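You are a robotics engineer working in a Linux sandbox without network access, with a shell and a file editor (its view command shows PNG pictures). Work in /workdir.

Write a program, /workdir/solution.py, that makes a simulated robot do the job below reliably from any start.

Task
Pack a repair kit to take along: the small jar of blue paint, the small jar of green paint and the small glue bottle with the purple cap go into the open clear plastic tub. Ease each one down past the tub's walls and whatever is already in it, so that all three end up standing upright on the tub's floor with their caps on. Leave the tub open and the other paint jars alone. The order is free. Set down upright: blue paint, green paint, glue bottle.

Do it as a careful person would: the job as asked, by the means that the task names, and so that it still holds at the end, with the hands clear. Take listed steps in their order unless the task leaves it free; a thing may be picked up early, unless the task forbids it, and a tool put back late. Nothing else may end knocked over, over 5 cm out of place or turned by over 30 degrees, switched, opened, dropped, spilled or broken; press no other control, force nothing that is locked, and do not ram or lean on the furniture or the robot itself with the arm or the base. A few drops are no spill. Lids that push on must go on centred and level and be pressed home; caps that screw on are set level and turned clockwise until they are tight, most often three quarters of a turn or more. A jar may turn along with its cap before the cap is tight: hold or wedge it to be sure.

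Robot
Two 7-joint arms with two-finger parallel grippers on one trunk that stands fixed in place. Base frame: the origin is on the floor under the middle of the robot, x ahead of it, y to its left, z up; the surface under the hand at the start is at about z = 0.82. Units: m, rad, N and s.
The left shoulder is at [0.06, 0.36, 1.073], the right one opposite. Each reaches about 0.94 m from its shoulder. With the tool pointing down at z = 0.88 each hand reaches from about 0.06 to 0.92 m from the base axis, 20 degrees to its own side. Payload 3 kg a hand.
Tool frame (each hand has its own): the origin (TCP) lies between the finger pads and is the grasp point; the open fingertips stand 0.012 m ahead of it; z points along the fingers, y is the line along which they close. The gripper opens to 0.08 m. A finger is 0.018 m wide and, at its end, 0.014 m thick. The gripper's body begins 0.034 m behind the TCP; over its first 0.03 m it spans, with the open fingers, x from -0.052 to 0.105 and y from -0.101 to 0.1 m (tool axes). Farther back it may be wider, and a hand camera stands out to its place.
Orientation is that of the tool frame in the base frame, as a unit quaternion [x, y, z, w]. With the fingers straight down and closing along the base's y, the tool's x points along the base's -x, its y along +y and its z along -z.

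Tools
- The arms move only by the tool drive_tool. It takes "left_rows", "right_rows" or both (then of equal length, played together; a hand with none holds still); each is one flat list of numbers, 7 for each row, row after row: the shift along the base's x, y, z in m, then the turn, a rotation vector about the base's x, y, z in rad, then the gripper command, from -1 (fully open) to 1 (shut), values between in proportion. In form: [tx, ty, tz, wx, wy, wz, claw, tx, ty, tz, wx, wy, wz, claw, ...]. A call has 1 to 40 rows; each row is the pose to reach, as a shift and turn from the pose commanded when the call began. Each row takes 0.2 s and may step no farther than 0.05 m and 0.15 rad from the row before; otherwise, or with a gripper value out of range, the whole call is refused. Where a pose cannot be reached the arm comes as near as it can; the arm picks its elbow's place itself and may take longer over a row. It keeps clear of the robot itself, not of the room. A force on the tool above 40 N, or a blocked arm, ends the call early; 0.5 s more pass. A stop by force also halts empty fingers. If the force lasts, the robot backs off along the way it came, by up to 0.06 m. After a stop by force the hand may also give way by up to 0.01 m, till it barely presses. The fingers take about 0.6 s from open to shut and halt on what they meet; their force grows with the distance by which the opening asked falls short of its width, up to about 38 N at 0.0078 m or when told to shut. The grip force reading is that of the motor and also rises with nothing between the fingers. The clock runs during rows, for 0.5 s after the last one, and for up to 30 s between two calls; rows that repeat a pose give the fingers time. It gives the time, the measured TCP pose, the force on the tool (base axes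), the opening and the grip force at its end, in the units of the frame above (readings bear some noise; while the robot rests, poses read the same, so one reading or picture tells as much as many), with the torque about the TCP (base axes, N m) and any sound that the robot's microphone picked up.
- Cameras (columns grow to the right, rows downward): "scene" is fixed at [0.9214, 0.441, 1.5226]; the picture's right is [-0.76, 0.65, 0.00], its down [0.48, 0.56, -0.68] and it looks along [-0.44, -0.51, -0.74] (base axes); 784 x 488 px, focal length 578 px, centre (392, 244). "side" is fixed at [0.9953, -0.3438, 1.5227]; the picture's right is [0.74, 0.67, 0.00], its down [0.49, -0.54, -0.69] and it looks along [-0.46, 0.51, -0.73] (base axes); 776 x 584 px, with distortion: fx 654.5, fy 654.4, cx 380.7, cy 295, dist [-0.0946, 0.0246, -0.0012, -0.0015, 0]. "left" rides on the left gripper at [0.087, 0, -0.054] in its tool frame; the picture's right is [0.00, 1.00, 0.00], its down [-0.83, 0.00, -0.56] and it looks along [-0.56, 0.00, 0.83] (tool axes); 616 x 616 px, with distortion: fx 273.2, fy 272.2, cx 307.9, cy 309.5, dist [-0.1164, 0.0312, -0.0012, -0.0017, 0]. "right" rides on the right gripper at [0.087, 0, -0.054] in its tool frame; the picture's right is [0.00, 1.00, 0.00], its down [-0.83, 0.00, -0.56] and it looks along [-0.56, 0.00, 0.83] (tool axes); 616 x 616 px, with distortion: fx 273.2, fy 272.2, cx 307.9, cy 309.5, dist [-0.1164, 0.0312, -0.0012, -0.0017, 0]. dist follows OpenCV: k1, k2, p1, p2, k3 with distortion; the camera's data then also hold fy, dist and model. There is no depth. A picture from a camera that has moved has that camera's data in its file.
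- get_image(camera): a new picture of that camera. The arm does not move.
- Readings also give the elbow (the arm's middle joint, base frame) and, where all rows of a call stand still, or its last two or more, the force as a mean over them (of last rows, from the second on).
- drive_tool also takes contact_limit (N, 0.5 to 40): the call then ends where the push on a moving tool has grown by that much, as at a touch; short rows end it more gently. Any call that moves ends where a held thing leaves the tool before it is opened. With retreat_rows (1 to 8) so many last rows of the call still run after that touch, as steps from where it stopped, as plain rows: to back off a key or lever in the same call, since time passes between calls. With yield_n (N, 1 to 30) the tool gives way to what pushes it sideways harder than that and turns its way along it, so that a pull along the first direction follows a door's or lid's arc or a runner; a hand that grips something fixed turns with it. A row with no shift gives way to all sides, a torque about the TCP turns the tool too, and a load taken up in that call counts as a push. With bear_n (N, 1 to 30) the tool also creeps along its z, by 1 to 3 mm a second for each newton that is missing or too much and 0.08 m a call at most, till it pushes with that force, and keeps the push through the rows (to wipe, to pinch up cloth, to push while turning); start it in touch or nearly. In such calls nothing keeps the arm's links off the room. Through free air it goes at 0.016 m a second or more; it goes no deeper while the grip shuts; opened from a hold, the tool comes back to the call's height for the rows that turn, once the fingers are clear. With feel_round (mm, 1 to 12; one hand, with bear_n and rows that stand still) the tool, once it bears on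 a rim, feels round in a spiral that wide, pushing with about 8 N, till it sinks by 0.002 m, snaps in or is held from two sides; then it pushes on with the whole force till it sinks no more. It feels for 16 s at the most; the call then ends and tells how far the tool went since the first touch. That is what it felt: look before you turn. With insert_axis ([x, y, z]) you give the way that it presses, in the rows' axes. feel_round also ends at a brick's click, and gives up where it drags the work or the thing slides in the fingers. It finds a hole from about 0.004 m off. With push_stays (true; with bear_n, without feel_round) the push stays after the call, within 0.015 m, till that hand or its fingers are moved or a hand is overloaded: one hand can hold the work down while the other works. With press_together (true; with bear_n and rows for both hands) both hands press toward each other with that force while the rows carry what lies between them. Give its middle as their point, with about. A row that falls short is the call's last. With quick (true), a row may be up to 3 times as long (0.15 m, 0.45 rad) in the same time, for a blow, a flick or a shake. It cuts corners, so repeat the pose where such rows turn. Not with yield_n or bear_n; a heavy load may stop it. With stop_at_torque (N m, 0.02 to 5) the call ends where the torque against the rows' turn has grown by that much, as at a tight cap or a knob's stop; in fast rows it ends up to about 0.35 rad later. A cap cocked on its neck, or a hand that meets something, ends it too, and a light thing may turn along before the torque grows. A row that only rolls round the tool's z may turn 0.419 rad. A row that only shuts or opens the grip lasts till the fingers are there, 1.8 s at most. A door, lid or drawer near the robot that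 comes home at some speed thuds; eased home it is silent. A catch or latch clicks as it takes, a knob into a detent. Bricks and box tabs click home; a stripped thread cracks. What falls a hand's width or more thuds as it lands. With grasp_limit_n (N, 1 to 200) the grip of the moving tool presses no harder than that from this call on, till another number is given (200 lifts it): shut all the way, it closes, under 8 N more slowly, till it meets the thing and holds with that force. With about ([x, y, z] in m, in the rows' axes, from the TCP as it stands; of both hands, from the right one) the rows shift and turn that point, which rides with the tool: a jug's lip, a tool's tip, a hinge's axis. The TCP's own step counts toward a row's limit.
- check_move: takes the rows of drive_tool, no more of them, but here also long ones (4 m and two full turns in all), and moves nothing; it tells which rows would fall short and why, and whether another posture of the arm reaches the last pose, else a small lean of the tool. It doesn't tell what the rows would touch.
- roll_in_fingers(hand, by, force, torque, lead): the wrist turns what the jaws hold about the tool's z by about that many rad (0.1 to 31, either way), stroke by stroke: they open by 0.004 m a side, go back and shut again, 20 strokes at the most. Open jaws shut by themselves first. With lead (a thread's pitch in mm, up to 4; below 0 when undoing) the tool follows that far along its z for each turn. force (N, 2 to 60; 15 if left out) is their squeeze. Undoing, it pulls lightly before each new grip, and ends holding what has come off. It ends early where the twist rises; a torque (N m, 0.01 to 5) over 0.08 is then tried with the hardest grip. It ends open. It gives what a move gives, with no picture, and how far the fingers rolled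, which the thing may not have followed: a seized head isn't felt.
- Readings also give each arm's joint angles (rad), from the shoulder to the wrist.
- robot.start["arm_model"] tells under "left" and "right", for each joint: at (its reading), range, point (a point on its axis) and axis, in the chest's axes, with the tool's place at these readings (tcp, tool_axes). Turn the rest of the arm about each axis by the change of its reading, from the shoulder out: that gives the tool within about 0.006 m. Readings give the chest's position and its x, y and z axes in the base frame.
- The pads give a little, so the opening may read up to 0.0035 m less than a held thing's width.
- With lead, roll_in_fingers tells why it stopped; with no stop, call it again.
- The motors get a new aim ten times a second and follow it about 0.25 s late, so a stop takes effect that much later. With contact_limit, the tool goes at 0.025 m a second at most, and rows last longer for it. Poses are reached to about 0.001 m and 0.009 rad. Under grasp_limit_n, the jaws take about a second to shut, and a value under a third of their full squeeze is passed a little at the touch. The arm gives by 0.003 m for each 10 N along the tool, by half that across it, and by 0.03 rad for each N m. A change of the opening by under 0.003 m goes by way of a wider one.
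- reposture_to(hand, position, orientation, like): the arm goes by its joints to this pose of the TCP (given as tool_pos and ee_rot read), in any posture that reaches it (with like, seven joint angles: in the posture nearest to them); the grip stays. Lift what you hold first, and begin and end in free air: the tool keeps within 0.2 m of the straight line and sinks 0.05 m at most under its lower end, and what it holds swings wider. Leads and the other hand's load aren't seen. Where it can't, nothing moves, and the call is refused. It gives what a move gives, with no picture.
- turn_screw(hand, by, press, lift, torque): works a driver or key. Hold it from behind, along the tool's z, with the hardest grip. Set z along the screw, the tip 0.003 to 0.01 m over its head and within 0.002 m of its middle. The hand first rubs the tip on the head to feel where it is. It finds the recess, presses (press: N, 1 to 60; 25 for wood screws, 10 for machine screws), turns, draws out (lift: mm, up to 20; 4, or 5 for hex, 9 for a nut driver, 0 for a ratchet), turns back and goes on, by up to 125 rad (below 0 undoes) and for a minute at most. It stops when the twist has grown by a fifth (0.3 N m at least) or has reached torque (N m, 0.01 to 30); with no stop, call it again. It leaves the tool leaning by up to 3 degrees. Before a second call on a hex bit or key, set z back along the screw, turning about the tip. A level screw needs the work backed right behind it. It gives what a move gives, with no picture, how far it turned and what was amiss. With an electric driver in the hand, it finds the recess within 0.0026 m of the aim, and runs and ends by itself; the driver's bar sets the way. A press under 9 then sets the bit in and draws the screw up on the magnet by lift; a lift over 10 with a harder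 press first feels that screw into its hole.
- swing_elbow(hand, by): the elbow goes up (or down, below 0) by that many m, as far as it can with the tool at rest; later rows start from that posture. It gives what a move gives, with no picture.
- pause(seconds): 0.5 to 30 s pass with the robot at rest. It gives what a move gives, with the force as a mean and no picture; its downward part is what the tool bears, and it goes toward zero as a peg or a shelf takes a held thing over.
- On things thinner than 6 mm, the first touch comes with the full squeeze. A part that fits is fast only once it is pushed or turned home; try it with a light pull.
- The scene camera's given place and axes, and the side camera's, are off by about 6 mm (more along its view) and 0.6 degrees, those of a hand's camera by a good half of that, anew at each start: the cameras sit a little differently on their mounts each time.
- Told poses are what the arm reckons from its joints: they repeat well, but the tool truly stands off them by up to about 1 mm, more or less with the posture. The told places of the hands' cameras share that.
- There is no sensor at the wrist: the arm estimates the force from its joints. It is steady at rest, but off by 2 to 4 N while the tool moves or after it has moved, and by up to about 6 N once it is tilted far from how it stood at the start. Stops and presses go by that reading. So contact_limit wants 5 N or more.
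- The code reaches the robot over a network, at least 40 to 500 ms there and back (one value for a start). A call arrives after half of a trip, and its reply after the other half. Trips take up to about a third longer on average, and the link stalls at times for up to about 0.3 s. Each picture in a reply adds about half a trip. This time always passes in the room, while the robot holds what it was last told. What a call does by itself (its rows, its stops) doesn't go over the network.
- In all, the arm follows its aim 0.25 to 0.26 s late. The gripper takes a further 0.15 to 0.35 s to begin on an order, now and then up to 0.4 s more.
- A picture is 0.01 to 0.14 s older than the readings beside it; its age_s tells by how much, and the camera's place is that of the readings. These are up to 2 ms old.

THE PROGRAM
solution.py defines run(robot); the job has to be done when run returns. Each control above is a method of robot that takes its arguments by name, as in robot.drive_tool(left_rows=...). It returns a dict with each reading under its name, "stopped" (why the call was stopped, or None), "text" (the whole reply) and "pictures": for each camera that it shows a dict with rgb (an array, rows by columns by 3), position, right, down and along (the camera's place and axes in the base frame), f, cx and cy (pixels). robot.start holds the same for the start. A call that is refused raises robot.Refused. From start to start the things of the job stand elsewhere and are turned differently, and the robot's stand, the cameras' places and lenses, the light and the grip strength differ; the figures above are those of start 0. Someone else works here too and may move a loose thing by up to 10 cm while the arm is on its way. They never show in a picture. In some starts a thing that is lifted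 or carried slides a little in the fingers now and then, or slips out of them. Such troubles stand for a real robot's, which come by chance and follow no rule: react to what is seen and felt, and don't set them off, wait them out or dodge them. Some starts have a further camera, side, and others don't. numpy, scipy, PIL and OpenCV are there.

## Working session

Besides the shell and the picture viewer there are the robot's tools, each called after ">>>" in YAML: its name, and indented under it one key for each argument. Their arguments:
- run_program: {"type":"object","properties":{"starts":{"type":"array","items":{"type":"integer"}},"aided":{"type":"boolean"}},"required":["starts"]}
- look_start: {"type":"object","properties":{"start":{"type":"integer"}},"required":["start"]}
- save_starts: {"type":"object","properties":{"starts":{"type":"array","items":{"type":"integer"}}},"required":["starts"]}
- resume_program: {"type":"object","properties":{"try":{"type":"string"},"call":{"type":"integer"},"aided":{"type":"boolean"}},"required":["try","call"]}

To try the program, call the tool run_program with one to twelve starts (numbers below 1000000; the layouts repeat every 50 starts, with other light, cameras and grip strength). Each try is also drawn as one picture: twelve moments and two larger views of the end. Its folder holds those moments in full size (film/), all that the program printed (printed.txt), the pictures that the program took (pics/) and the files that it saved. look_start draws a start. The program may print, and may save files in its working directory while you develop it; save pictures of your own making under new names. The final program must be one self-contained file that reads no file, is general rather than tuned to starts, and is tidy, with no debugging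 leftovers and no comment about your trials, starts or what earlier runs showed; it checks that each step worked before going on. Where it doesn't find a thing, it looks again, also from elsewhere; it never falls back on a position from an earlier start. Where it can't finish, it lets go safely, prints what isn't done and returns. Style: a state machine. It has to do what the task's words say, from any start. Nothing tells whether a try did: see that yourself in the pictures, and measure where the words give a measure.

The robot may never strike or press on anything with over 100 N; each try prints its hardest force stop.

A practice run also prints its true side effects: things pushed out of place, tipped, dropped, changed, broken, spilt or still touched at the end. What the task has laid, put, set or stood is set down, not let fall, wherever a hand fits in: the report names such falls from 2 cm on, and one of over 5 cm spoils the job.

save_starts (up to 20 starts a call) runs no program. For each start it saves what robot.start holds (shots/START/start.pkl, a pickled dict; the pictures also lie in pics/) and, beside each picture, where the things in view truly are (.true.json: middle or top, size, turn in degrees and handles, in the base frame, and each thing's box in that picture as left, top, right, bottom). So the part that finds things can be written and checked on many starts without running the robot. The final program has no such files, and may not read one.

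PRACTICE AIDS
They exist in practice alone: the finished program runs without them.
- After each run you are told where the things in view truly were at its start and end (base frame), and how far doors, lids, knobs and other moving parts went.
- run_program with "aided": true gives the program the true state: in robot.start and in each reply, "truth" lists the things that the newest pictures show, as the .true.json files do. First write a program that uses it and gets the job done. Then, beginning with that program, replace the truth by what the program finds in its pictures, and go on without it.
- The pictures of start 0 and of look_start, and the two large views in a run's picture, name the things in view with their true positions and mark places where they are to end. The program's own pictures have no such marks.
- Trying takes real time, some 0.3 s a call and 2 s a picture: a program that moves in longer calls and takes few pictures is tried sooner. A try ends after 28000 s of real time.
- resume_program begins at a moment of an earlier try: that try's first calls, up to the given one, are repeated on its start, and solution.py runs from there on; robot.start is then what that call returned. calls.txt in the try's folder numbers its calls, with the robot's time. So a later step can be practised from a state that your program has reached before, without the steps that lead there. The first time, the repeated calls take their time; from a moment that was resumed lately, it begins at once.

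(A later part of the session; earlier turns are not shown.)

```bash
cd /workdir && cat src/c_sight.py
```

```text
# ---------------------------------------------------------------- finding the things and the tub

def climb(score, start, steps, scales):
    """Pattern search for the best parameters; `score` takes a batch of them and the present scale."""
    best = np.array(start, float)
    pattern = np.array(list(itertools.product(*[(0, -step, step) if step else (0,) for step in steps])))
    for scale in scales:
        for _ in range(5):
            winner = score(best + scale * pattern, scale).argmax()
            best += scale * pattern[winner]
            if winner == 0:
                break
    return best


def edge_contrast(view, tone, outlines, depth, limit=1.0, counted=True):
    """For each closed outline: how far the tone inside exceeds that outside, summed along it, and its length in view."""
    pixels = view.project(outlines)
    along = np.roll(pixels, -1, axis=1) - np.roll(pixels, 1, axis=1)
    length = np.linalg.norm(along, axis=-1, keepdims=True) + 1e-6
    normal = along[..., ::-1] * [1, -1] / length
    normal *= np.sign((normal * length * (pixels - pixels.mean(axis=1, keepdims=True))).sum(axis=(1, 2), keepdims=True))
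    offset = normal * np.maximum(depth * view.focal[0] / np.linalg.norm(outlines - view.origin, axis=-1, keepdims=True), 1.0)
    inside, seen_inside = view.read(view.tones[tone], pixels - offset)
    outside, seen_outside = view.read(view.tones[tone], pixels + offset)
    weight = np.minimum(length[..., 0] / 2, 40) * seen_inside * seen_outside * counted
    return (weight * np.clip(inside - outside, -limit, limit)).sum(axis=1), weight.sum(axis=1)


def silhouettes(eye, feet, axes, low, high, radius):
    """The outlines of cylinders as seen from `eye`."""
    height = ((eye - feet) * axes).sum(axis=-1, keepdims=True)
    toward = eye - feet - height * axes
    distance = np.linalg.norm(toward, axis=-1, keepdims=True) + 1e-9
    toward /= distance
    tangent = np.arccos(np.minimum(radius / distance, 1))
    arc, side = np.linspace(-1, 1, 13), np.linspace(low, high, 6)[1:-1]
    near, far = tangent * arc, np.pi - (np.pi - tangent) * arc
    turn = np.hstack([np.where(height > high, far, near), tangent + 0 * side,
                      np.where(height < low, far, near)[:, ::-1], -tangent + 0 * side])[..., None]
    rise = np.r_[high + 0 * arc, side[::-1], low + 0 * arc, side][:, None]
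    return (feet[:, None] + rise * axes[:, None]
            + radius * (np.cos(turn) * toward[:, None] + np.sin(turn) * np.cross(axes, toward)[:, None]))


def covered(eye, points, feet, axes, low, high, radius):
    """Whether the rays from `eye` through the points also pass through the cylinders."""
    start, rays, axes = (eye - feet)[:, None], points - eye, axes[:, None]
    rise, climb_rate = (start * axes).sum(axis=-1), (rays * axes).sum(axis=-1) + 1e-9
    start, rays = start - rise[..., None] * axes, rays - climb_rate[..., None] * axes
    nearest = -(start * rays).sum(axis=-1) / ((rays ** 2).sum(axis=-1) + 1e-12)
    reach = (np.clip(rise + nearest * climb_rate, low, high) - rise) / climb_rate
    return np.linalg.norm(start + reach[..., None] * rays, axis=-1) < radius


def likeness(views, shape, feet, axes, depth, others=()):
    """How well the outlines of the cap and of the band show in the views (0 to 1 each), and the cap outline's pixels."""
    sums = np.zeros((2, 2, len(feet)))
    for view, k in itertools.product(views, (0, 1)):
        outlines = silhouettes(view.origin, feet, axes, *shape.parts[k])
        bare = ~covered(view.origin, outlines, feet, axes, *shape.parts[1 - k])
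        for other in others:
            low, high, radius = 0.0, other.shape.height + 0.001, other.shape.radius + 0.001
            bare &= ~covered(view.origin, outlines, other.foot[None], other.axis[None], low, high, radius)
        sums[k] += edge_contrast(view, shape.tones[k], outlines, depth, counted=bare)
    return *(sums[:, 0] / (sums[:, 1] + 25)), sums[0, 1]


def match(views, shape, feet, axes, depth, others=()):
    cap, band, _ = likeness(views, shape, feet, axes, depth, others)
    return 0.7 * cap + 0.3 * band


def resting(shape, rests, tub):
    """Feet and axes of things at rest on the bench or in the tub, from rows of the cap's x and y, tilt and heading."""
    axes = direction(rests[:, 2], rests[:, 3])
    rise = shape.radius * np.abs(np.sin(rests[:, 2])) + shape.height * np.maximum(-axes[:, 2], 0)
    feet = np.c_[rests[:, :2] - shape.cap_middle * axes[:, :2], rise]
    feet[:, 2] += BENCH_Z if tub is None else np.where(tub.outside(feet, RIM_INNER) < 0, FLOOR_Z, BENCH_Z)
    return feet, axes


def settle(views, thing, tub, others=(), scales=(4, 2, 1, 0.4)):
    """The thing's pose fitted to the views, from a pose nearby; a standing thing stays standing, a lying one lying."""
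    shape = thing.shape
    leaning = not thing.upright and thing.tilt < 1.55
    steps = (0.001, 0.001, 0.04 if leaning else 0, 0 if thing.upright else 0.04)
    rest = climb(lambda rests, scale: match(views, shape, *resting(shape, rests, tub), 0.001 * max(scale, 0.8), others),
                 [*thing.at(shape.cap_middle)[:2], thing.tilt, thing.heading], steps, scales)
    feet, axes = resting(shape, rest[None], tub)
    return Thing(thing.name, feet[0], axes[0])


def evidence(views, thing, others=()):
    """How well the thing's cap and band show at its pose, and the pixels of cap outline that tell so."""
    return np.ravel(likeness(views, thing.shape, thing.foot[None], thing.axis[None], 0.002, others))


def cap_spots(views, tone, z, count):
    """The places at height z where the views agree best on a small patch of the tone."""
    step = 0.003
    grid = level_grid(*BENCH_AREA, z, step)
    values, seen = zip(*(view.sample(view.tones[tone], grid) for view in views))
    mean = (np.array(values) * seen).sum(axis=0) / (np.sum(seen, axis=0) + 0.3)
    patch = blur(mean, 2) - blur(mean, 8)
    cells = np.argwhere((patch == cv2.dilate(patch, np.ones((7, 7), np.uint8))) & (patch > 0.12))
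    return [grid[i, j, :2] for i, j in sorted(cells, key=lambda cell: -patch[tuple(cell)])[:count]]


def find_shapes(views, name, tub, bench, count, known):
    """Up to `count` more things of this name's shape, standing, lying or leaning on the tub, the clearest first."""
    shape, found = SHAPES[name], []
    for tilt, handicap in ((0, 0.0), (np.pi / 2, 0.0), (0.5, 0.06), (1.0, 0.06)):
        headings = np.radians(np.arange(0, 360, 20)) if tilt else [0.0]
        z = BENCH_Z + 0.002 + shape.cap_middle * np.cos(tilt) + shape.radius * np.sin(tilt)
        for spot in cap_spots(views, shape.tones[0], z, count + 5):
            if not bench.has_place_at(spot) or (handicap and tub.outside(spot, RIM_OUTER) > 0.04):
                continue
            feet, axes = resting(shape, np.array([[*spot, tilt, heading] for heading in headings]), tub)
            rough = match(views, shape, feet, axes, 0.005)
            if rough.max() > 0.25:
                thing = settle(views, Thing(name, feet[rough.argmax()], axes[rough.argmax()]), tub, (), (4, 2, 1))
                cap, band, _ = evidence(views, thing)
                found.append((0.7 * cap + 0.3 * band - handicap, thing))
    kept = []
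    for score, thing in sorted(found, key=lambda entry: -entry[0]):
        if score > 0.44 and not any(overlap(thing, other) for other in (*known, *kept)):
            kept.append(thing)
    return [settle(views, thing, tub, [t for t in kept if t is not thing], (2, 1, 0.4)) for thing in kept[:count]]


def overlap(first, second):
    cores = [np.array([t.at(h) for h in np.linspace(0.012, t.shape.height - 0.006, 4)]) for t in (first, second)]
    return np.linalg.norm(cores[0][:, None] - cores[1], axis=-1).min() < 0.022


def paint_colours(views, jar):
    """The shares of blue, green and other paint among what shows of the jar's paint."""
    across = np.cross(jar.axis, [0.6, 0.48, 0.64])
    across /= np.linalg.norm(across)
    turn = np.linspace(0, 2 * np.pi, 36, endpoint=False)[:, None]
    normals = np.cos(turn) * across + np.sin(turn) * np.cross(jar.axis, across)
    heights = np.linspace(0.006, 0.033, 10)
    points = jar.foot + heights[:, None, None] * jar.axis + JAR.parts[1][2] * normals
    votes = np.zeros(3)
    for view in views:
        rays = view.origin - points
        rays /= np.linalg.norm(rays, axis=-1, keepdims=True)
        values, seen = view.sample(blur(view.rgb, 0.8), points)
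        weight = seen * ((rays * normals).sum(axis=-1) > 0.35)
        (red, blue), light = np.moveaxis(chroma(values) - view.wood[0], -1, 0), values.max(axis=-1) / view.wood[1]
        kinds = ((blue - red > 0.25) & ((light < 0.42) | (blue - red > 0.85)),
                 (blue < -0.3) & (red < -0.02),
                 (blue < -0.55) & (red > 0.07))
        votes += [(weight * kind).sum() for kind in kinds]
    return votes / (votes.sum() + 5)


def rim_outline(outline, tubs):
    """Points round one of the rim's outlines, for rows of the tub's x, y and yaw."""
    length, width, radius = outline
    turn = np.linspace(0, np.pi / 2, 6)
    corner = np.c_[length - radius + radius * np.cos(turn), width - radius + radius * np.sin(turn)]
    quarter = np.r_[[[length, (width - radius) / 2.5]], corner, [[x * (length - radius), width] for x in np.arange(0.86, 0, -0.16)]]
    half = np.r_[quarter, quarter[::-1] * [-1, 1]]
    return np.array([Tub(row[:2], row[2]).to_base(np.r_[half, -half], RIM_Z) for row in tubs])


def rim_likeness(views, tubs, depth):
    """How well the rim shows as a pale band (about 0 to 1), and the pixels of its outline in view."""
    outer, inner, limit = rim_outline(RIM_OUTER, tubs), rim_outline(RIM_INNER, tubs), 0.15
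    contrast, pixels = sum(np.array(edge_contrast(view, "pale", outer, depth, limit)) for view in views)
    inner_contrast = sum(edge_contrast(view, "pale", inner, min(depth, 0.002), limit)[0] for view in views)
    return (contrast - 0.5 * inner_contrast) / limit / (pixels + 100), pixels


def settle_tub(views, tub, scales=(4, 2, 1, 0.4)):
    fit = climb(lambda tubs, scale: rim_likeness(views, tubs, max(0.001 * scale, 0.001))[0],
                [*tub.centre, tub.yaw], (0.001, 0.001, 0.015), scales)
    return Tub(fit[:2], fit[2])


def rim_evidence(views, tub):
    return np.ravel(rim_likeness(views, np.array([[*tub.centre, tub.yaw]]), 0.0015))


def find_tub(views, area=BENCH_AREA):
    """The tub, from the edges that the views agree on at the rim's height; None if it doesn't show."""
    step, half = 0.002, 50
    grid = level_grid(*area, RIM_Z, step)
    slopes, cover = np.zeros((2, *grid.shape[:2]), np.float32), 0.5
    for view in views:
        pale, seen = view.sample(view.tones["pale"], grid)
        slope, seen = np.array(np.gradient(blur(pale, 0.8))), cv2.erode(seen, np.ones((5, 5), np.uint8))
        slopes += seen * slope / np.maximum(np.linalg.norm(slope, axis=0), 0.04)
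        cover = cover + seen
    slopes = np.pad(slopes / cover, ((0, 0), (half, half), (half, half)))
    cells = step * np.moveaxis(np.mgrid[-half:half + 1, -half:half + 1], 0, -1)
    guesses = []
    for yaw in np.radians(np.arange(0, 180, 4)):
        inside = blur(np.float32(Tub(np.zeros(2), yaw).outside(cells, RIM_OUTER) < 0), 1.0)
        score = sum(cv2.matchTemplate(a, b, cv2.TM_CCORR) for a, b in zip(slopes, np.gradient(inside)))
        guesses.append((score.max(), Tub(grid[np.unravel_index(score.argmax(), score.shape)][:2], yaw)))
    fits = [settle_tub(views, tub, (2, 1, 0.4)) for _, tub in sorted(guesses, key=lambda guess: -guess[0])[:3]]
    best = max(fits, key=lambda tub: rim_evidence(views, tub)[0])
    return best if rim_evidence(views, best)[0] > 0.3 else None


def name_jars(views, jars, wanted):
    """The jars under their names; each wanted name goes to the first jar that shows that paint."""
    named, wanted = [], set(wanted)
    for jar in jars:
        shares = paint_colours(views, jar)
        name = (BLUE, GREEN, OTHER)[shares.argmax()]
        named.append(replace(jar, name=name if name in wanted and 2 * shares.max() - shares.sum() > 0.25 else OTHER))
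        wanted.discard(named[-1].name)
    return named


def find_things(views, tub, bench, known):
    """The things that show in the views besides the known ones."""
    views = [view.without(known) for view in views]
    wanted = set(KIT) - {thing.name for thing in known}
    bottles = find_shapes(views, GLUE, tub, bench, 1, known) if GLUE in wanted else []
    jars = find_shapes(views, OTHER, tub, bench, 4, (*known, *bottles))
    return name_jars(views, jars, wanted) + bottles


def refit(views, thing, tub, things):
    """The thing fitted anew, or None if it isn't where it was; and the pixels of outline that tell so."""
    others = [other for other in things if other is not thing]
    fit = settle(views, thing, tub, others, (2, 1, 0.4))
    cap, _, pixels = evidence(views, fit, others)
    return fit if cap > 0.33 and np.linalg.norm(fit.middle - thing.middle) < 0.008 else None, pixels


def came_along(before, after, thing):
    """Whether the thing has moved with the camera between two views, rather than stayed where it was."""
    across = np.cross(thing.axis, before.origin - thing.middle)
    across *= thing.shape.radius / np.linalg.norm(across)
    points = (thing.foot + np.linspace(-0.003, thing.shape.height, 60)[:, None, None] * thing.axis
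              + np.linspace(-0.7, 0.7, 15)[:, None] * across + 0.7 * np.cross(across, thing.axis))
    first, seen = before.sample(blur(before.rgb, 1.5), points)
    misfits = []
    for shift in (0.0, after.origin - before.origin):
        second, still_seen = after.sample(blur(after.rgb, 1.5), points + shift)
        change = np.abs(np.log((second + 10) / (first + 10))).sum(axis=-1)
        misfits.append((change * seen * still_seen).sum() / ((seen * still_seen).sum() + 1))
    return misfits[1] < 0.8 * misfits[0]


def bench_shows(views, points):
    """Whether bare wood, and whether wood or the cutting mat, is seen through each point in one of the views."""
    bare = flat = np.zeros(points.shape[:2], bool)
    for view in views:
        values, seen = view.sample(blur(view.rgb, 1.2), points)
        hue = chroma(values) - view.wood[0]
        wood = (np.linalg.norm(hue, axis=-1) < 0.15) & (values[..., 1] > 0.5 * view.wood[1]) & (seen > 0.99)
        mat = (hue[..., 0] < -0.55) & (np.abs(hue[..., 1] - 0.3) < 0.25) & (seen > 0.99)
        bare, flat = bare | wood, flat | wood | mat
    return bare, flat


class BenchMap:
    """Where the bench begins, and how far each place is from anything but wood, from clutter and from bulky things."""
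    STEP = 0.005

    def __init__(self, views, tub, earlier):
        self.grid = level_grid(*BENCH_AREA, BENCH_Z, self.STEP)
        bare, flat = bench_shows(views, self.grid)
        self.front = earlier.front if earlier else np.median(self.grid[self.broad(bare).argmax(axis=0), 0, 0])
        self.flat = flat | (self.grid[..., 0] < self.front + 0.02) | (tub.outside(self.grid, RIM_OUTER) < 0.03)
        self.openness, self.clear = self.depth(np.pad(bare[1:-1, 1:-1], 1)), self.depth(self.flat)
        low = self.flat | bench_shows(views, self.grid + 0.05 * UP)[1]
        self.bulk = earlier.bulk if earlier else self.depth(~self.broad(~low))

    @staticmethod
    def broad(mask):
        return cv2.morphologyEx(np.uint8(mask), cv2.MORPH_OPEN, cv2.getStructuringElement(cv2.MORPH_ELLIPSE, (9, 9))) > 0

    def depth(self, mask):
        return self.STEP * cv2.distanceTransform(cv2.medianBlur(np.uint8(mask), 3), cv2.DIST_L2, 5)

    def account_for(self, things):
        """What these things cover is no clutter."""
        for thing, share in itertools.product(things, (0.2, 0.8)):
            self.flat |= np.linalg.norm((self.grid - thing.at(share * thing.shape.height))[..., :2], axis=-1) < 0.044
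        self.clear = self.depth(self.flat)

    def look_up(self, table, points):
        cells = np.rint((points[..., :2] - self.grid[0, 0, :2]) / self.STEP).astype(int)
        cells = np.clip(cells, 0, np.array(table.shape) - 1)
        return table[cells[..., 0], cells[..., 1]]

    def has_place_at(self, point):
        return point[0] > self.front - 0.015 and self.look_up(self.bulk, point) > 0.005
```

```bash
cd /workdir && cat src/d_plan.py
```

```text
# ---------------------------------------------------------------- hand geometry and planning

PAD_AHEAD = 0.0035
PAD_HALF = 0.0085
WRIST_REACH = 0.707
CLUTTER_HEIGHT = 0.02
DETOUR_COST = 15.0
YAWS = np.radians(np.arange(0, 360, 10))
LEANS = np.radians([0, 10, -10, 18, -18, 25, -25])
STEEP_LEANS = np.radians([-50, -45, -40, -30, -15, 0, 10, 20, 27, 33, 40])
SLOTS = [(-0.042, 0.0), (0.0, 0.0), (0.042, 0.0)]
TUB_OPENING = 0.02
TUB_LEAN = np.radians(48)
TUB_LIFT = 0.11
# The tub's tip in degrees, how far its lip is drawn back, and its height over the bench.
TIPPING_STAGES = ((55, 0.0, TUB_LIFT), (72, 0.0, 0.006), (88, 0.0, 0.006), (100, 0.0, 0.006), (112, 0.0, 0.006),
                  (112, 0.04, 0.008), (112, 0.04, 0.05), (55, 0.0, TUB_LIFT))
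SPARE_SLOTS = [(along, across) for along in np.linspace(-0.048, 0.048, 9) for across in (-0.004, 0.004)]


@dataclass(frozen=True, eq=False)
class Pose:
    """The TCP's place, the hand's turn about the vertical, and its lean about the closing line (camera side down)."""
    position: np.ndarray
    yaw: float
    lean: float

    @property
    def axes(self):
        return tool_axes(self.yaw, self.lean)

    def moved(self, shift):
        return replace(self, position=self.position + shift)

    def at_height(self, z):
        return self.moved((z - self.position[2]) * UP)


def tool_axes(yaw, lean):
    """Columns: the tool's x, y and z in the base frame. Takes arrays too."""
    yaw, lean = np.broadcast_arrays(yaw, lean)
    ahead = np.stack([np.cos(yaw), np.sin(yaw), 0 * yaw], axis=-1)
    c, s = np.cos(lean)[..., None], np.sin(lean)[..., None]
    return np.stack([-c * ahead - s * UP, np.cross(UP, ahead), s * ahead - c * UP], axis=-1)


def finger_points(gap):
    """Points on the outside of the fingers, in the tool frame."""
    points = [(x, side * (gap / 2 + thick), 0.012) for x in (-0.009, 0, 0.009) for thick in (0, 0.007) for side in (-1, 1)]
    for z in (0.012, 0.004, -0.005, -0.008, -0.011, -0.014, -0.018, -0.023, -0.03):
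        thick = np.interp(-z, [0.005, 0.023], [0.0145, 0.0264])
        points += [(x, side * (gap / 2 + thick), z) for x in (-0.0095, 0, 0.0095) for side in (-1, 1)]
    return np.array(points)


PALM_POINTS = np.array(
    [(side * x, y, z) for x, z in ((0.019, -0.034), (0.025, -0.045), (0.033, -0.09))
     for y in np.linspace(-0.102, 0.102, 21) for side in (-1, 1)]
    + [(x, y, z) for x, z in ((-0.053, -0.045), (-0.035, -0.045), (0.07, -0.056), (0.09, -0.047), (0.106, -0.062))
       for y in np.linspace(-0.017, 0.017, 3)])


def in_base(points, tcp, axes):
    return tcp[..., None, :] + points @ np.swapaxes(axes, -1, -2)


def room_beside(points, thing):
    """How far each point is from the thing, when it comes down from above."""
    shape = thing.shape
    if thing.upright:
        offset = points - thing.foot
        level = np.linalg.norm(offset[..., :2], axis=-1)
        return np.minimum(corner_distance(level - shape.radius, offset[..., 2] - shape.shoulder),
                          corner_distance(level - shape.cap_radius, offset[..., 2] - shape.height))
    offsets = [points - thing.at(height) for height in np.linspace(0.004, shape.height - 0.004, 8)]
    return np.min([np.linalg.norm(np.maximum(offset, [-1, -1, 0]), axis=-1) for offset in offsets], axis=0) - shape.radius


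@dataclass(frozen=True, eq=False)
class Scene:
    """What is known to stand on the bench."""
    tub: Tub
    things: tuple
    bench: BenchMap

    def without(self, thing):
        return replace(self, things=tuple(other for other in self.things if other is not thing))

    def plus(self, thing):
        return replace(self, things=(*self.things, thing))

    def with_tub_at(self, tub):
        """The scene after the tub has been moved, with all that is in it."""
        tub = replace(tub, yaw=self.tub.yaw + wrapped(2 * (tub.yaw - self.tub.yaw)) / 2)
        turn = Rotation.from_rotvec((tub.yaw - self.tub.yaw) * UP)
        things = [Thing(thing.name, tub.to_base(self.tub.to_local(thing.foot), thing.foot[2]), turn.apply(thing.axis))
                  if self.tub.holds(thing) and tub.offset_from(self.tub) > 0.006 else thing for thing in self.things]
        return replace(self, tub=tub, things=tuple(things))

    def named(self, name):
        return next((thing for thing in self.things if thing.name == name), None)

    def room_at(self, points):
        """How far each point is from the tub's walls, the things and the clutter, when it comes down from above."""
        z = points[..., 2]
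        inward = -self.tub.outside(points, RIM_INNER) - WALL_TAPER * np.maximum(RIM_Z - z, 0)
        walls = corner_distance(np.maximum(inward, self.tub.outside(points, RIM_OUTER)), z - RIM_Z)
        clutter = corner_distance(self.bench.look_up(self.bench.clear, points), z - BENCH_Z - CLUTTER_HEIGHT)
        bulk = self.bench.look_up(self.bench.bulk, points) - 0.01
        return np.min([walls, clutter, bulk, *(room_beside(points, thing) for thing in self.things)], axis=0)

    def room_for(self, thing):
        """The gap that the thing would keep to everything else."""
        ring = thing.shape.radius * direction(np.full(24, np.pi / 2), np.linspace(0, 2 * np.pi, 24, endpoint=False))
        outline = np.concatenate([thing.at(h) + ring for h in np.linspace(0, thing.shape.height, 4)])
        outline[:, 2] = BENCH_Z + 0.02
        if self.tub.holds(thing):
            return min(self.room_at(outline).min(), 0.002 - self.tub.outside(outline, FLAT_FLOOR).max())
        return min(self.room_at(outline).min(), self.bench.look_up(self.bench.openness, outline).min())

    def top_along(self, start, end):
        """The height of the tallest thing near the level line between two points."""
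        line = np.linspace(start, end, 30)
        tops = [max(thing.at(thing.shape.height)[2], thing.foot[2] + thing.shape.radius) for thing in self.things
                if np.linalg.norm((line - thing.middle)[:, :2], axis=-1).min() < 0.06]
        if self.tub.outside(line, RIM_OUTER).min() < 0.05:
            tops.append(RIM_Z)
        return max([BENCH_Z + CLUTTER_HEIGHT, *tops])


class Reach:
    """What one arm can reach, from its shoulder's place and its links' lengths."""

    def __init__(self, hand, start):
        chest = np.array(start["chest axes"]).T
        self.shoulder = np.array(start["chest position"]) + chest @ np.array(start["arm_model"][hand]["point"][0])
        self.idle_turn = -SIDE[hand] * np.pi / 4

    def unwound(self, position, yaw):
        """The yaw, by whole turns brought within the wrist's travel."""
        offset = position - self.shoulder
        middle = np.arctan2(offset[1], offset[0]) + self.idle_turn
        return middle + wrapped(yaw - middle)

    def wrist(self, position, axes):
        """The wrist's middle, and the hand's turn counted from the arm's own direction."""
        flange = position - 0.207 * axes[..., 2]
        x, y = (((flange - self.shoulder) * axes[..., k]).sum(axis=-1, keepdims=True) for k in (0, 1))
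        return flange - 0.088 * (x * axes[..., 0] + y * axes[..., 1]) / np.hypot(x, y), np.arctan2(-y, -x)[..., 0]

    def strain(self, position, axes):
        """A cost of the pose and of the way up from it: infinite out of reach, and growing near the limits."""
        (low, turn), (high, _) = self.wrist(position, axes), self.wrist(position + 0.1 * UP, axes)
        stretch = np.maximum(*(np.linalg.norm(wrist - self.shoulder, axis=-1) for wrist in (low, high)))
        twist = wrapped(turn - self.idle_turn)
        cost = (np.maximum(stretch - 0.68, 0) / 0.02) ** 2 + 0.25 * (twist + self.idle_turn) ** 2
        possible = (stretch < WRIST_REACH) & (np.abs(twist) < np.radians(138)) & (low[..., 2] > BENCH_Z + 0.12)
        return np.where(possible, cost, np.inf)


def wrapped(angle):
    return (angle + np.pi) % (2 * np.pi) - np.pi


def tightness(room, least, ample):
    return np.where(room < least, np.inf, 4 * (np.maximum(ample - room, 0) / (ample - least)) ** 2)


def crowding(scene, thing, tcp, axes, gap):
    """A cost of hand poses about the thing for the room that they leave; infinite where the hand doesn't fit."""
    fingers, palm = in_base(finger_points(gap), tcp, axes), in_base(PALM_POINTS, tcp, axes)
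    inside = scene.tub.holds(thing)
    room = scene.room_at(np.concatenate([fingers, palm], axis=-2)).min(axis=-1)
    fits = ((fingers[..., 2].min(axis=-1) > (FLOOR_Z if inside else BENCH_Z) + 0.002)
            & (palm[..., 2].min(axis=-1) > BENCH_Z + 0.006) & (room_beside(palm, thing).min(axis=-1) > 0.002))
    return np.where(fits, tightness(room, 0.002, 0.007 if inside else 0.015), np.inf)


@dataclass(frozen=True, eq=False)
class Grasp:
    """One way to hold a thing."""
    cost: float
    hand: str
    pose: Pose
    height: float       # of the pads' middle along the thing
    width: float        # of the thing between the pads
    opening: float      # of the fingers on their way round it
    foot: np.ndarray    # of the thing, in the tool frame
    axis: np.ndarray    # of the thing, in the tool frame

    def resembles(self, other):
        return (self.hand == other.hand and np.linalg.norm(self.pose.position - other.pose.position) < 0.005
                and np.abs(self.pose.axes - other.pose.axes).max() < 0.1)

    def turns_for(self, goal, free_yaws):
        """The hand's yaws and leans that give the thing the goal's direction."""
        x, y, z = self.axis
        if abs(y) > 0.5:
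            return [] if goal.upright else [(np.array([goal.heading - y * np.pi / 2]), lean) for lean in LEANS[:3]]
        upright_lean = np.arctan2(-x, -z)
        if goal.upright:
            return [(free_yaws, upright_lean)]
        backward = upright_lean < 0
        return [(np.array([goal.heading + np.pi * backward]), upright_lean + goal.tilt * (1 if backward else -1))]


def holds_on(thing):
    """Where the pads can go: height along the thing, its width there, rise over its axis, cost and the hand's yaws."""
    shape = thing.shape
    cap, body = (shape.grip_at, 2 * shape.cap_radius), (0.022, 2 * shape.radius)
    if thing.upright:
        return [(*cap, 0.0, 0.0, None)]
    holds = [(*cap, 0.002, 0.0, 0), (*cap, 0.006, 3.0, 0), (*body, 0.002, 2.0, 0), (*body, 0.006, 4.0, 0)]
    holds += [(height, 2 * shape.radius, 0.026 - shape.radius, 9.0, 0) for height in (0.012, shape.shoulder - 0.01)]
    if shape is JAR and thing.tilt > 1.4:
        holds += [(shape.height / 2, shape.height, rise, 5.0 + 300 * rise, np.pi / 2) for rise in (0.003, 0.01, 0.014)]
    return [(*hold, np.array([thing.heading + turn + flip])) for *hold, turn in holds for flip in (0, np.pi)]


def grasp_options(reaches, scene, thing):
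    """The ways in which a hand can take the thing; `scene` holds everything else."""
    leans, options = LEANS if thing.upright else STEEP_LEANS, []
    for (height, width, rise, penalty, yaws), spare in itertools.product(holds_on(thing), (0.02, 0.006)):
        yaws = YAWS + scene.tub.yaw if yaws is None else yaws
        axes = tool_axes(yaws[None, :], leans[:, None])
        tcp = thing.at(height) + rise * UP - PAD_AHEAD * axes[..., 2]
        room_cost = crowding(scene, thing, tcp, axes, width + spare) + penalty + (1.5 if spare < 0.01 else 0.0)
        for hand, reach in reaches.items():
            cost = room_cost + reach.strain(tcp, axes)
            options += [Grasp(cost[i, j], hand, Pose(tcp[i, j], yaws[j], leans[i]), height, width, width + spare,
                              (thing.foot - tcp[i, j]) @ axes[i, j], thing.axis @ axes[i, j])
                        for i, j in enumerate(cost.argmin(axis=1)) if np.isfinite(cost[i, j])]
    best = {}
    for grasp in sorted(options, key=lambda option: option.cost):
        best.setdefault((grasp.hand, grasp.pose.lean, grasp.height, *np.round(grasp.axis, 1)), grasp)
    return list(best.values())


def later_grasps(shape):
    """The holds that a thing will allow once it has been stood up within reach."""
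    return [Grasp(DETOUR_COST, hand, Pose(np.zeros(3), 0.0, lean), shape.grip_at, 2 * shape.cap_radius, 0.0,
                  PAD_AHEAD * UP - shape.grip_at * UP @ tool_axes(0.0, lean), UP @ tool_axes(0.0, lean))
            for hand in HANDS for lean in LEANS]


@dataclass(frozen=True, eq=False)
class Transfer:
    """One pick and one place by one hand."""
    cost: float
    thing: Thing
    grasp: Grasp
    goal: Thing
    place: Pose

    @property
    def release_gap(self):
        return self.grasp.width + 0.005

    @property
    def slack(self):
        """How far the thing can slide down in the fingers and still be held."""
        return self.thing.shape.height - self.grasp.height + PAD_HALF


def transfers(reaches, scene, thing, grasps, goal):
    """For each grasp that allows it, the best way to set the thing down at the goal."""
    if scene.room_for(goal) < (0.003 if scene.tub.holds(goal) else 0.015):
        return []
    found = []
    for grasp in grasps:
        for yaws, lean in grasp.turns_for(goal, YAWS + scene.tub.yaw):
            if abs(lean) > np.radians(66) or (scene.tub.holds(goal) and not thing.upright):
                continue
            axes = tool_axes(yaws, lean)
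            tcp = goal.foot - axes @ grasp.foot
            cost = reaches[grasp.hand].strain(tcp, axes)
            if np.isfinite(cost).any():
                cost = cost + crowding(scene, goal, tcp, axes, grasp.width + 0.005)
                cost, k = cost + grasp.cost + 5 * (lean ** 2 + grasp.pose.lean ** 2), cost.argmin()
                if np.isfinite(cost[k]):
                    found.append(Transfer(cost[k], thing, grasp, goal, Pose(tcp[k], yaws[k], lean)))
    return found


def cheapest(options):
    return min((option.cost for option in options), default=np.inf)


def packing_transfers(reaches, scene, todo):
    """Ways to set the first thing into the tub, each with the cost of packing the rest after it added."""
    grasps = [grasp_options(reaches, scene.without(thing), thing) if thing.upright else [] for thing in todo]
    grasps[1:] = [own + later_grasps(thing.shape) for own, thing in zip(grasps[1:], todo[1:])]

    def ways(scene, k, slots, left_out):
        rest, found = scene.without(todo[k]), []
        for slot in slots:
            goal = Thing(todo[k].name, scene.tub.to_base(slot, FLOOR_Z), UP)
            options = transfers(reaches, rest, todo[k], grasps[k], goal)
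            if options and k + 1 < len(todo):
                later = min(cheapest(ways(rest.plus(goal), k + 1, slots, left_out)), left_out)
                options = [replace(option, cost=option.cost + later) for option in options]
            found += [option for option in options if np.isfinite(option.cost)]
        return found

    return (ways(scene, 0, SLOTS, np.inf) or (len(todo) < 3 and ways(scene, 0, SPARE_SLOTS, np.inf))
            or ways(scene, 0, SLOTS, 100.0))


def free_spots(scene, near, count):
    """Bare places on the bench, apart from each other: open ones near the given point and near the robot first."""
    cells = scene.bench.grid[::2, ::2].reshape(-1, 3)
    room = np.min([scene.bench.look_up(scene.bench.openness, cells), scene.room_at(cells + 0.02 * UP),
                   cells[:, 0] - scene.bench.front - 0.03], axis=0)
    cost = (np.linalg.norm((cells - near)[:, :2], axis=-1) + 0.5 * np.abs(cells[:, 1])
            + 3 * np.maximum(cells[:, 0] - 0.74, 0) + 5 * np.maximum(0.07 - room, 0))
    spots = []
    for k in np.argsort(cost):
        if len(spots) < count and room[k] > 0.04 and all(np.linalg.norm(cells[k] - spot) > 0.04 for spot in spots):
            spots.append(cells[k])
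    return spots


def standing_transfers(reaches, scene, thing, grasps):
    """Ways to stand the thing on the bench where a hand can take it on from; `scene` holds everything else."""
    found = []
    for spot in free_spots(scene, thing.middle, 10):
        goal = Thing(thing.name, spot, UP)
        options = transfers(reaches, scene, thing, grasps, goal)
        if options:
            onward = min(cheapest(packing_transfers(reaches, scene.plus(goal), [goal])), 2 * DETOUR_COST)
            onward += 10 * np.linalg.norm(spot - thing.foot)
            found += [replace(option, cost=option.cost + onward) for option in options]
    return found


def laying_transfers(reaches, scene, thing, grasps):
    """Ways to lay the thing on the bench so that it can be stood up from there; `scene` holds everything else."""
    found = []
    for spot, heading in itertools.product(free_spots(scene, thing.middle, 6), np.radians([90, 120, 240, 270])):
        axis = direction(np.pi / 2, heading)
        goal = Thing(thing.name, spot + thing.shape.radius * UP - thing.shape.height / 2 * axis, axis)
        options = transfers(reaches, scene, thing, grasps, goal)
        if options and np.linalg.norm(goal.foot - thing.foot) + np.linalg.norm(goal.at(0.06) - thing.at(0.06)) > 0.03:
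            stood = Thing(thing.name, spot, UP)
            onward = cheapest(transfers(reaches, scene, goal, grasp_options(reaches, scene, goal), stood))
            onward += 10 * np.linalg.norm(spot - thing.foot)
            found += [replace(option, cost=option.cost + onward) for option in options if np.isfinite(onward)]
    return found


def ranked(options):
    return sorted(options, key=lambda option: option.cost)[:6]


def next_transfers(reaches, scene, todo, later):
    """What can be done next toward packing the things to do, with room left for the later ones; the best first."""
    for thing in todo:
        rest = scene.without(thing)
        if thing.upright and thing.name in KIT:
            others = [other for other in (*todo, *later) if other is not thing and other.name in KIT]
            yield from ranked(packing_transfers(reaches, scene, [thing, *others]))
        grasps = grasp_options(reaches, rest, thing)
        yield from ranked(standing_transfers(reaches, rest, thing, grasps))
        if not thing.upright:
            yield from ranked(laying_transfers(reaches, rest, thing, grasps))


def unpacking_transfers(reaches, scene, packed):
    """Ways to stand one of the packed things back on the bench."""
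    for thing in packed:
        rest = scene.without(thing)
        yield from ranked(standing_transfers(reaches, rest, thing, grasp_options(reaches, rest, thing)))


@dataclass(frozen=True, eq=False)
class Tipping:
    """How one hand takes the tub by its wall, lets its contents slide onto the bench, and lifts it off them."""
    cost: float
    hand: str
    pick: Pose
    route: tuple


def run_outs(scene, count):
    """Places for the tub's lip, with headings, beyond which the bench is free and within reach; the freest first."""
    lips, found = scene.bench.grid[::6, ::6].reshape(-1, 3), []
    for heading in np.radians(np.arange(80, 281, 20)):
        lane = lips[:, None] + np.linspace(0.02, 0.12, 5)[:, None] * direction(np.pi / 2, heading)
        room = np.min([scene.room_at(lane + 0.01 * UP), scene.bench.look_up(scene.bench.openness, lane) + 0.03,
                       lane[..., 0] - scene.bench.front - 0.02, 0.84 - lane[..., 0], 0.5 - np.abs(lane[..., 1])], axis=(0, 2))
        cost = tightness(room, 0.03, 0.1) + 3 * np.linalg.norm(lips[:, :2] - scene.tub.centre, axis=-1)
        found += [(cost[k], lips[k], heading) for k in np.argsort(cost)[:count] if np.isfinite(cost[k])]
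    return found


def tub_picks(reaches, scene):
    """Grips on a long wall near one end of the tub, with the fingers leaning toward the other end."""
    tub = scene.tub
    for end, side, lean in itertools.product((-1, 1), (-1, 1), (-TUB_LEAN, TUB_LEAN)):
        tcp = tub.to_base([0.037 * end, 0.041 * side], RIM_Z - 0.004)
        pick = Pose(tcp, tub.yaw + np.pi * (end * lean > 0), lean)
        hand_points = in_base(np.r_[finger_points(TUB_OPENING), PALM_POINTS], tcp, pick.axes)
        if scene.room_at(hand_points).min() > 0.002 and hand_points[:, 2].min() > BENCH_Z + 0.006:
            for hand, reach in reaches.items():
                yield reach.strain(tcp, pick.axes), hand, pick, tub.to_base([-end * RIM_OUTER[0], 0.0], RIM_Z)


def tippings(reaches, scene):
    """Ways to empty the tub onto the bench, the best first."""
    rim = rim_outline(RIM_OUTER, [np.r_[scene.tub.centre, scene.tub.yaw]])[0]
    foot = rim_outline(RIM_INNER, [np.r_[scene.tub.centre, scene.tub.yaw]])[0] + (BENCH_Z - RIM_Z) * UP
    rest = Scene(Tub(np.zeros(2), 0.0), tuple(thing for thing in scene.things if not scene.tub.holds(thing)), scene.bench)
    lanes, found = run_outs(scene, 6), []
    for pick_cost, hand, pick, lip in tub_picks(reaches, scene):
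        shell, lip = ((points - pick.position) @ pick.axes for points in (np.r_[rim, foot], lip))
        for cost, spot, heading in lanes if np.isfinite(pick_cost) else ():
            route = []
            for tip, back, height in TIPPING_STAGES:
                pose = Pose(spot, heading + np.pi * (pick.lean < 0), pick.lean - np.sign(pick.lean) * np.radians(tip))
                pose = pose.moved(-pose.axes @ lip - back * direction(np.pi / 2, heading))
                pose = pose.at_height(BENCH_Z + height - (shell @ pose.axes.T)[:, 2].min())
                palm = in_base(PALM_POINTS, pose.position, pose.axes)
                room = min(rest.room_at(np.r_[in_base(shell, pose.position, pose.axes), palm]).min(), palm[:, 2].min() - BENCH_Z - 0.03)
                cost = cost + (reaches[hand].strain(pose.position, pose.axes) + tightness(room, 0.005, 0.03)) / 4
                route.append(pose)
            if np.isfinite(cost):
                found.append(Tipping(pick_cost + cost + 5 * max(pose.lean ** 2 for pose in route), hand, pick, tuple(route)))
    return sorted(found, key=lambda tipping: tipping.cost)


def viewpoint(reach, target, distance, yaw, lean):
    """A pose, turned about as given, from which the hand's camera looks nearly straight down on the target."""
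    yaws, leans = yaw + YAWS, np.radians([0, 8, 16, 24])
    axes = tool_axes(yaws[None, :], leans[:, None])
    tcp = target - axes @ (np.array([0.087, 0.0, -0.054]) + distance * np.array([-0.276, 0.0, 0.961]))
    cost = reach.strain(tcp, axes) + wrapped(YAWS) ** 2 + 10 * leans[:, None] ** 2 + 3 * (leans[:, None] - lean) ** 2
    i, j = np.unravel_index(cost.argmin(), cost.shape)
    return cost[i, j], Pose(tcp[i, j], yaws[j], leans[i])
```

```bash
cd /workdir && cat src/e_body.py; cat harness.py drop.py tipexp.py odd.sh t_miss.py lib.py
```

```text
# ---------------------------------------------------------------- motion

OPEN = 0.08
SHUT = 0.0
TRAVEL_Z = BENCH_Z + 0.16


class Body:
    """The two arms: straight moves between poses, the grippers, the hand cameras and the latest readings."""

    def __init__(self, robot):
        self.robot = robot
        self.reading = robot.start
        self.reach = {hand: Reach(hand, robot.start) for hand in HANDS}
        self.asked_gap = {hand: OPEN for hand in HANDS}
        self.mount = {hand: np.zeros(6) for hand in HANDS}

    def axes(self, hand):
        return Rotation.from_quat(self.reading[hand + "_ee_rot"]).as_matrix()

    def pose(self, hand):
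        axes = self.axes(hand)
        yaw = np.arctan2(-axes[0, 1], axes[1, 1])
        lean = np.arctan2(axes[0, 2] * np.cos(yaw) + axes[1, 2] * np.sin(yaw), -axes[2, 2])
        return Pose(np.array(self.reading[hand + "_tool_pos"]), yaw, lean)

    def gap(self, hand):
        return self.reading[hand + "_finger_gap"]

    def look(self, hand):
        picture = self.robot.get_image(camera=hand)["pictures"][hand]
        return View(picture, self.mount[hand], hand_mask(picture["rgb"].shape, self.gap(hand)))

    def corners(self, hand, poses):
        """Place, yaw and lean of the present pose and of the given ones."""
        return [np.r_[pose.position, self.reach[hand].unwound(pose.position, pose.yaw), pose.lean]
                for pose in (self.pose(hand), *poses)]

    def path(self, hand, poses, speed):
        """Place, yaw and lean for each row of a move through the poses; each leg starts and ends softly."""
        corners, states = self.corners(hand, poses), []
        for start, end in itertools.pairwise(corners):
            shift, turn = np.linalg.norm((end - start)[:3]), np.linalg.norm((end - start)[3:])
            rows = max(shift / (0.2 * speed), turn / min(0.13, speed))
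            weights = np.r_[0.5, np.ones(int(np.ceil(max(rows - 1, 0)))), 0.5]
            states += [start + (end - start) * part for part in np.cumsum(weights) / weights.sum()]
        return states + corners[-1:]

    def rows(self, hand, states):
        start, back = self.pose(hand).position, self.axes(hand).T
        claw = 1 - 2 * self.asked_gap[hand] / OPEN
        return [float(value) for state in states for value in
                (*(state[:3] - start), *Rotation.from_matrix(tool_axes(*state[3:]) @ back).as_rotvec(), claw)]

    def can_follow(self, hand, poses):
        states = [start + (end - start) * part for start, end in itertools.pairwise(self.corners(hand, poses))
                  for part in (1 / 3, 2 / 3, 1.0)]
        try:
            reply = self.robot.check_move(**{hand + "_rows": self.rows(hand, states)})
        except self.robot.Refused:
            return False
        return hand + " hand would fall short" not in reply

    def move_hands(self, routes, speed=0.2, **options):
        """Drive each hand through its poses; True if nothing stopped the move and all hands got there."""
        paths = {hand: self.path(hand, poses, speed) for hand, poses in routes.items()}
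        length = max(map(len, paths.values()))
        paths = {hand: path + path[-1:] * (length - len(path)) for hand, path in paths.items()}
        for part in np.array_split(np.arange(length), -(-length // 22)):
            rows = {hand + "_rows": self.rows(hand, [path[k] for k in part]) for hand, path in paths.items()}
            self.reading = self.robot.drive_tool(**rows, **options)
            if self.reading["stopped"]:
                return False
        return all(np.linalg.norm(self.pose(hand).position - poses[-1].position) < 0.004 for hand, poses in routes.items())

    def move(self, hand, *poses, gap=None, speed=0.2, **options):
        if gap is not None:
            self.asked_gap[hand] = gap
        return self.move_hands({hand: poses}, speed, **options)

    def way_to(self, hand, pose):
        """Poses that bring the hand to the given one over the top of everything on the bench."""
        here = self.pose(hand)
        before = [here.at_height(TRAVEL_Z)] if here.position[2] < TRAVEL_Z - 0.01 else []
        after = [pose.at_height(TRAVEL_Z)] if pose.position[2] < TRAVEL_Z - 0.01 else []
        return [*before, *after, pose]

    def park(self, *hands):
        spots = {hand: Pose(np.array([0.45, 0.48 * SIDE[hand], 1.08]), 0.0, 0.0) for hand in hands}
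        routes = {hand: self.way_to(hand, spot) for hand, spot in spots.items()
                  if np.linalg.norm(self.pose(hand).position - spot.position) > 0.02}
        return not routes or self.move_hands(routes)

    def grip(self, hand, *gaps):
        """Take the fingers through the openings, one a row, with the arm at rest."""
        rows = [float(value) for gap in (*gaps, gaps[-1]) for value in (0, 0, 0, 0, 0, 0, 1 - 2 * gap / OPEN)]
        self.asked_gap[hand] = gaps[-1]
        self.reading = self.robot.drive_tool(**{hand + "_rows": rows})
        return self.gap(hand)


# ======== development harness
import pickle, time, traceback
N={'slate blue paint pot':BLUE,'moss green paint pot':GREEN,'super glue bottle':GLUE,'yellow ochre paint pot':OTHER,'storage tub':'tub'}
class Spy:
    def __init__(s,robot):
        s.r=robot;s.start={'arm_model':{h:{'point':[[0.06,0.36*y,0.0]]} for h,y in(('left',1),('right',-1))},**robot.start};s.Refused=robot.Refused;s.log=open('log.txt','w');s.W={};s.shots=[];s.p=None;s.state='';s.rel=None;s.note(robot.start)
    def say(s,*a): print(round(s.p.body.reading['clock'],1) if s.p else 0,*a,file=s.log,flush=True)
    def note(s,r):
        held=s.p.transfer.thing.name if s.p and s.p.holding else None
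        for t in r.get('truth',[]):
            k=N.get(t['name'])
            if not k: continue
            if k in s.W and k!=held and s.state not in('TIP_OUT','RETURN_TUB') and (np.linalg.norm(np.array(t['centre'])-s.W[k]['centre'])>(.0012 if k=='tub' else .0025) or abs(t.get('tilt',0)-s.W[k].get('tilt',0))>4): s.say('   !moved',k,s.W[k]['centre'],'->',t['centre'],'yaw',t['yaw'],'tilt',t.get('tilt'))
            s.W[k]=t
            if k==held and s.p.transfer and s.p.hand+'_tool_pos' in r:
                rel=(np.array(t['centre'])-r[s.p.hand+'_tool_pos'])@Rotation.from_quat(r[s.p.hand+'_ee_rot']).as_matrix()
                if s.rel is not None and np.linalg.norm(rel-s.rel)>.003: s.say('   !slid',k,(rel*1e3).round(),'was',(s.rel*1e3).round(),'tilt',t.get('tilt'),'gap',r[s.p.hand+'_finger_gap'],'tcp',r[s.p.hand+'_tool_pos'],'t',r['clock']);s.rel=rel
                if s.rel is None: s.rel=rel
        if not held: s.rel=None
    def __getattr__(s,n):
        def call(**k):
            try: r=getattr(s.r,n)(**k)
            except s.r.Refused as e: s.say('   refused',n,str(e)[:150]);raise
            if n=='get_image':
                s.shots.append((k['camera'],r['pictures'][k['camera']],{a:b for a,b in s.p.body.reading.items() if a not in('pictures','arm_model','truth','text')},s.state,r.get('truth',[])))
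            if n=='check_move':
                if any('short' in a for a in r): s.say('   check:',r['text'].replace('\n',' ')[:200])
            else: s.note(r)
            if r.get('stopped'):
                h=[h for h in HANDS if h+'_rows' in k][0]
                s.say('   stop',r['stopped'][:70],r[h+'_tool_pos'],r[h+'_contact_force'],r[h+'_finger_gap'])
            return r
        return call
class Logged(Packer):
    def step(self,state):
        s=self.body.robot;s.state=state.name;n=len(s.shots);t0=time.process_time()
        nxt=Packer.step(self,state);x=''
        if state is State.PLAN and nxt is State.APPROACH:
            t=self.transfer;x=f"{t.thing.name} {t.grasp.hand} c{t.cost:.1f} h{t.grasp.height} open{t.grasp.opening:.3f} pick{np.degrees([t.grasp.pose.yaw,t.grasp.pose.lean]).round()} place{np.degrees([t.place.yaw,t.place.lean]).round()} goal{t.goal.foot.round(3)} tilt{np.degrees(t.goal.tilt):.0f}"
        if nxt is State.TAKE_TUB:
            t=self.tipping;x=f'{t.hand} c{t.cost:.1f} pick{t.pick.position.round(3)}{np.degrees([t.pick.yaw,t.pick.lean]).round()} end{t.route[4].position.round(2)}{np.degrees([t.route[4].yaw,t.route[4].lean]).round()}'
        if state in(State.TAKE_TUB,State.TIP_OUT,State.RETURN_TUB): x=f"gap {self.body.gap(self.tipping.hand)} tub {s.W.get('tub',{}).get('centre')} {s.W.get('tub',{}).get('yaw')} {s.W.get('tub',{}).get('tilt')}"
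        if state in(State.CALIBRATE,State.SEARCH,State.INSPECT,State.FOLLOW_TUB) and self.scene:
            x=f"tub{self.scene.tub.centre.round(3)}{np.degrees(self.scene.tub.yaw):.0f} "+' '.join(f"{t.name[:3]}{t.middle[:2].round(3)}"+('' if t.upright else f"t{np.degrees(t.tilt):.0f}h{np.degrees(t.heading):.0f}") for t in self.scene.things)
        if state in(State.GRASP,State.LOWER) : x=f"gap {self.body.gap(self.hand)} dz {(self.body.pose(self.hand).position-(self.transfer.place if state is State.LOWER else self.transfer.grasp.pose).position)[2]*1e3:.1f} in hand {None if s.rel is None else (s.rel*1e3).round()}"
        s.say(state.name,'>',nxt.name,f'#{len(s.shots)} cpu{time.process_time()-t0:.1f}',x)
        return nxt
def run(robot):
    s=Spy(robot);s.p=p=Logged(s)
    try: p.run()
    except Exception: s.say(traceback.format_exc());raise
    finally:
        s.say('END',{k:(t['centre'],t.get('tilt')) for k,t in s.W.items()})
        pickle.dump(s.shots,open('shots.pkl','wb'));pickle.dump({h:(p.body.mount[h],0,0) for h in HANDS},open('mounts.pkl','wb'))

# ======== practice-only: deliberate drops
DROPS=2;DROP_FROM=.45;DROP_P=.5
_ga=Spy.__getattr__
def _sab(s,n):
    f=_ga(s,n)
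    if n!='drive_tool': return f
    def call(**k):
        if 'rng' not in s.__dict__: s.rng=np.random.default_rng(int(time.time()*1e3)%100000);s.nd=0
        p=s.p
        if s.state=='CARRY' and p.holding and s.nd<DROPS and p.scene.tub.holds(p.transfer.goal):
            key=p.hand+'_rows';R=np.reshape(k[key],(-1,7))
            if np.hypot(*R[-1,:2])>.03 and s.rng.random()<(1 if p.transfer.thing.name==GLUE and s.nd==0 else DROP_P):
                i=int(s.rng.uniform(DROP_FROM,1.)*len(R));R=np.r_[R,R[-1:].repeat(6,0)];R[i:i+2,6]=0.;s.nd+=1
                s.say('   !sabotage',p.transfer.thing.name,i,len(R)-6);k[key]=[float(x) for x in R.ravel()]
                f(**k);r=s.r.pause(seconds=2);s.note(r);t=s.W[p.transfer.thing.name];tub=Tub(np.array(s.W['tub']['centre'][:2]),np.radians(s.W['tub']['yaw']))
                s.say('   !landed',tub.to_local(np.array(t['centre'])).round(3),t['centre'][2],'tilt',t['tilt'],'yaw rel',t['yaw']-s.W['tub']['yaw'])
                return r
        return f(**k)
    return call
Spy.__getattr__=_sab

def _tip(self):
    s=self.body.robot;hand, pick, route = self.tipping.hand, self.tipping.pick, self.tipping.route
    for st,pose in zip([0,*TIPPING_STAGES],[pick.moved(TUB_LIFT * UP),*route]):
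        ok=self.body.move(hand,pose,speed=0.06); s.get_image(camera='scene')
        s.say('  stage',st,ok,self.body.gap(hand),self.body.reading[hand+'_contact_force'],{k[:3]:(t['centre'],t.get('tilt')) for k,t in s.W.items() if k in('tub',BLUE,GREEN)})
    return State.RETURN_TUB
Logged.tip_out=_tip

_w=Logged.withdraw
def _w2(self):
    r=_w(self)
    if self.tippings==0: self.set_down.clear()
    return r
Logged.withdraw=_w2
_nt=next_transfers
def next_transfers(reaches,scene,todo,later):
    return [] if any(scene.tub.holds(t) for t in todo) else _nt(reaches,scene,todo,later)
_lt=Logged.leave_tub
def _lt2(self): _lt(self); return State.FINISH
Logged.leave_tub=_lt2

_g=Body.grip
def _g2(self,hand,*gaps):
    r=_g(self,hand,*gaps)
    if self.robot.state=='TAKE_TUB': self.robot.say('   gap',r,self.reading[hand+'_grip_force'],self.pose(hand).position); self.robot.get_image(camera=hand)
    return r
Body.grip=_g2
#!/bin/sh
# unusual lines of a run's logs
for d in runs/$1_start*; do echo "== $d"; grep -vE 'force on the tool changed|CALIBRATE > INSPECT|INSPECT > PLAN|PLAN > APPROACH|APPROACH > GRASP|GRASP > CARRY|CARRY > AIM|AIM > LOWER|LOWER > RELEASE.*dz -?[0-2]\.|RELEASE > WITHDRAW|WITHDRAW > INSPECT|FINISH|END' $d/log.txt | cut -c1-${2:-170}; done
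from t_cand import *
run=sys.argv[1]; V,M=load('runs/'+run); B=None
for n,g in groups(V):
    tub=find_tub(g); B=BenchMap(g,tub,B); T=things_of(g[-1]); T=T if isinstance(T,dict) else {t.name:t for t in T}
    F=find_things(g,tub,B,[]); s=f'{n} found '+' '.join(t.name[:3]+('' if t.upright else '_') for t in F)
    for k,t in T.items():
        if k in KIT and not t.upright:
            best=max((settle(g,Thing(k,t.middle-t.shape.height/2*a,a),tub) for a in (t.axis,t.axis*[-1,-1,1])),key=lambda f:evidence(g,f)[0])
            z=BENCH_Z+.002+t.shape.radius; sp=cap_spots(g,t.shape.tones[0],z,30); d=[np.linalg.norm(p-best.at(t.shape.cap_middle)[:2]) for p in sp]
            s+=f' | {k[:3]} ev{evidence(g,best).round(2)} spot#{np.argmin(d)} d{min(d)*1e3:.0f} col{paint_colours(g,best).round(2)}'
    print(s)
import glob
from dev import *
for f in sorted(glob.glob('/workdir/src/[a-d]_*.py')): exec(compile(open(f).read(),f,'exec'))
```

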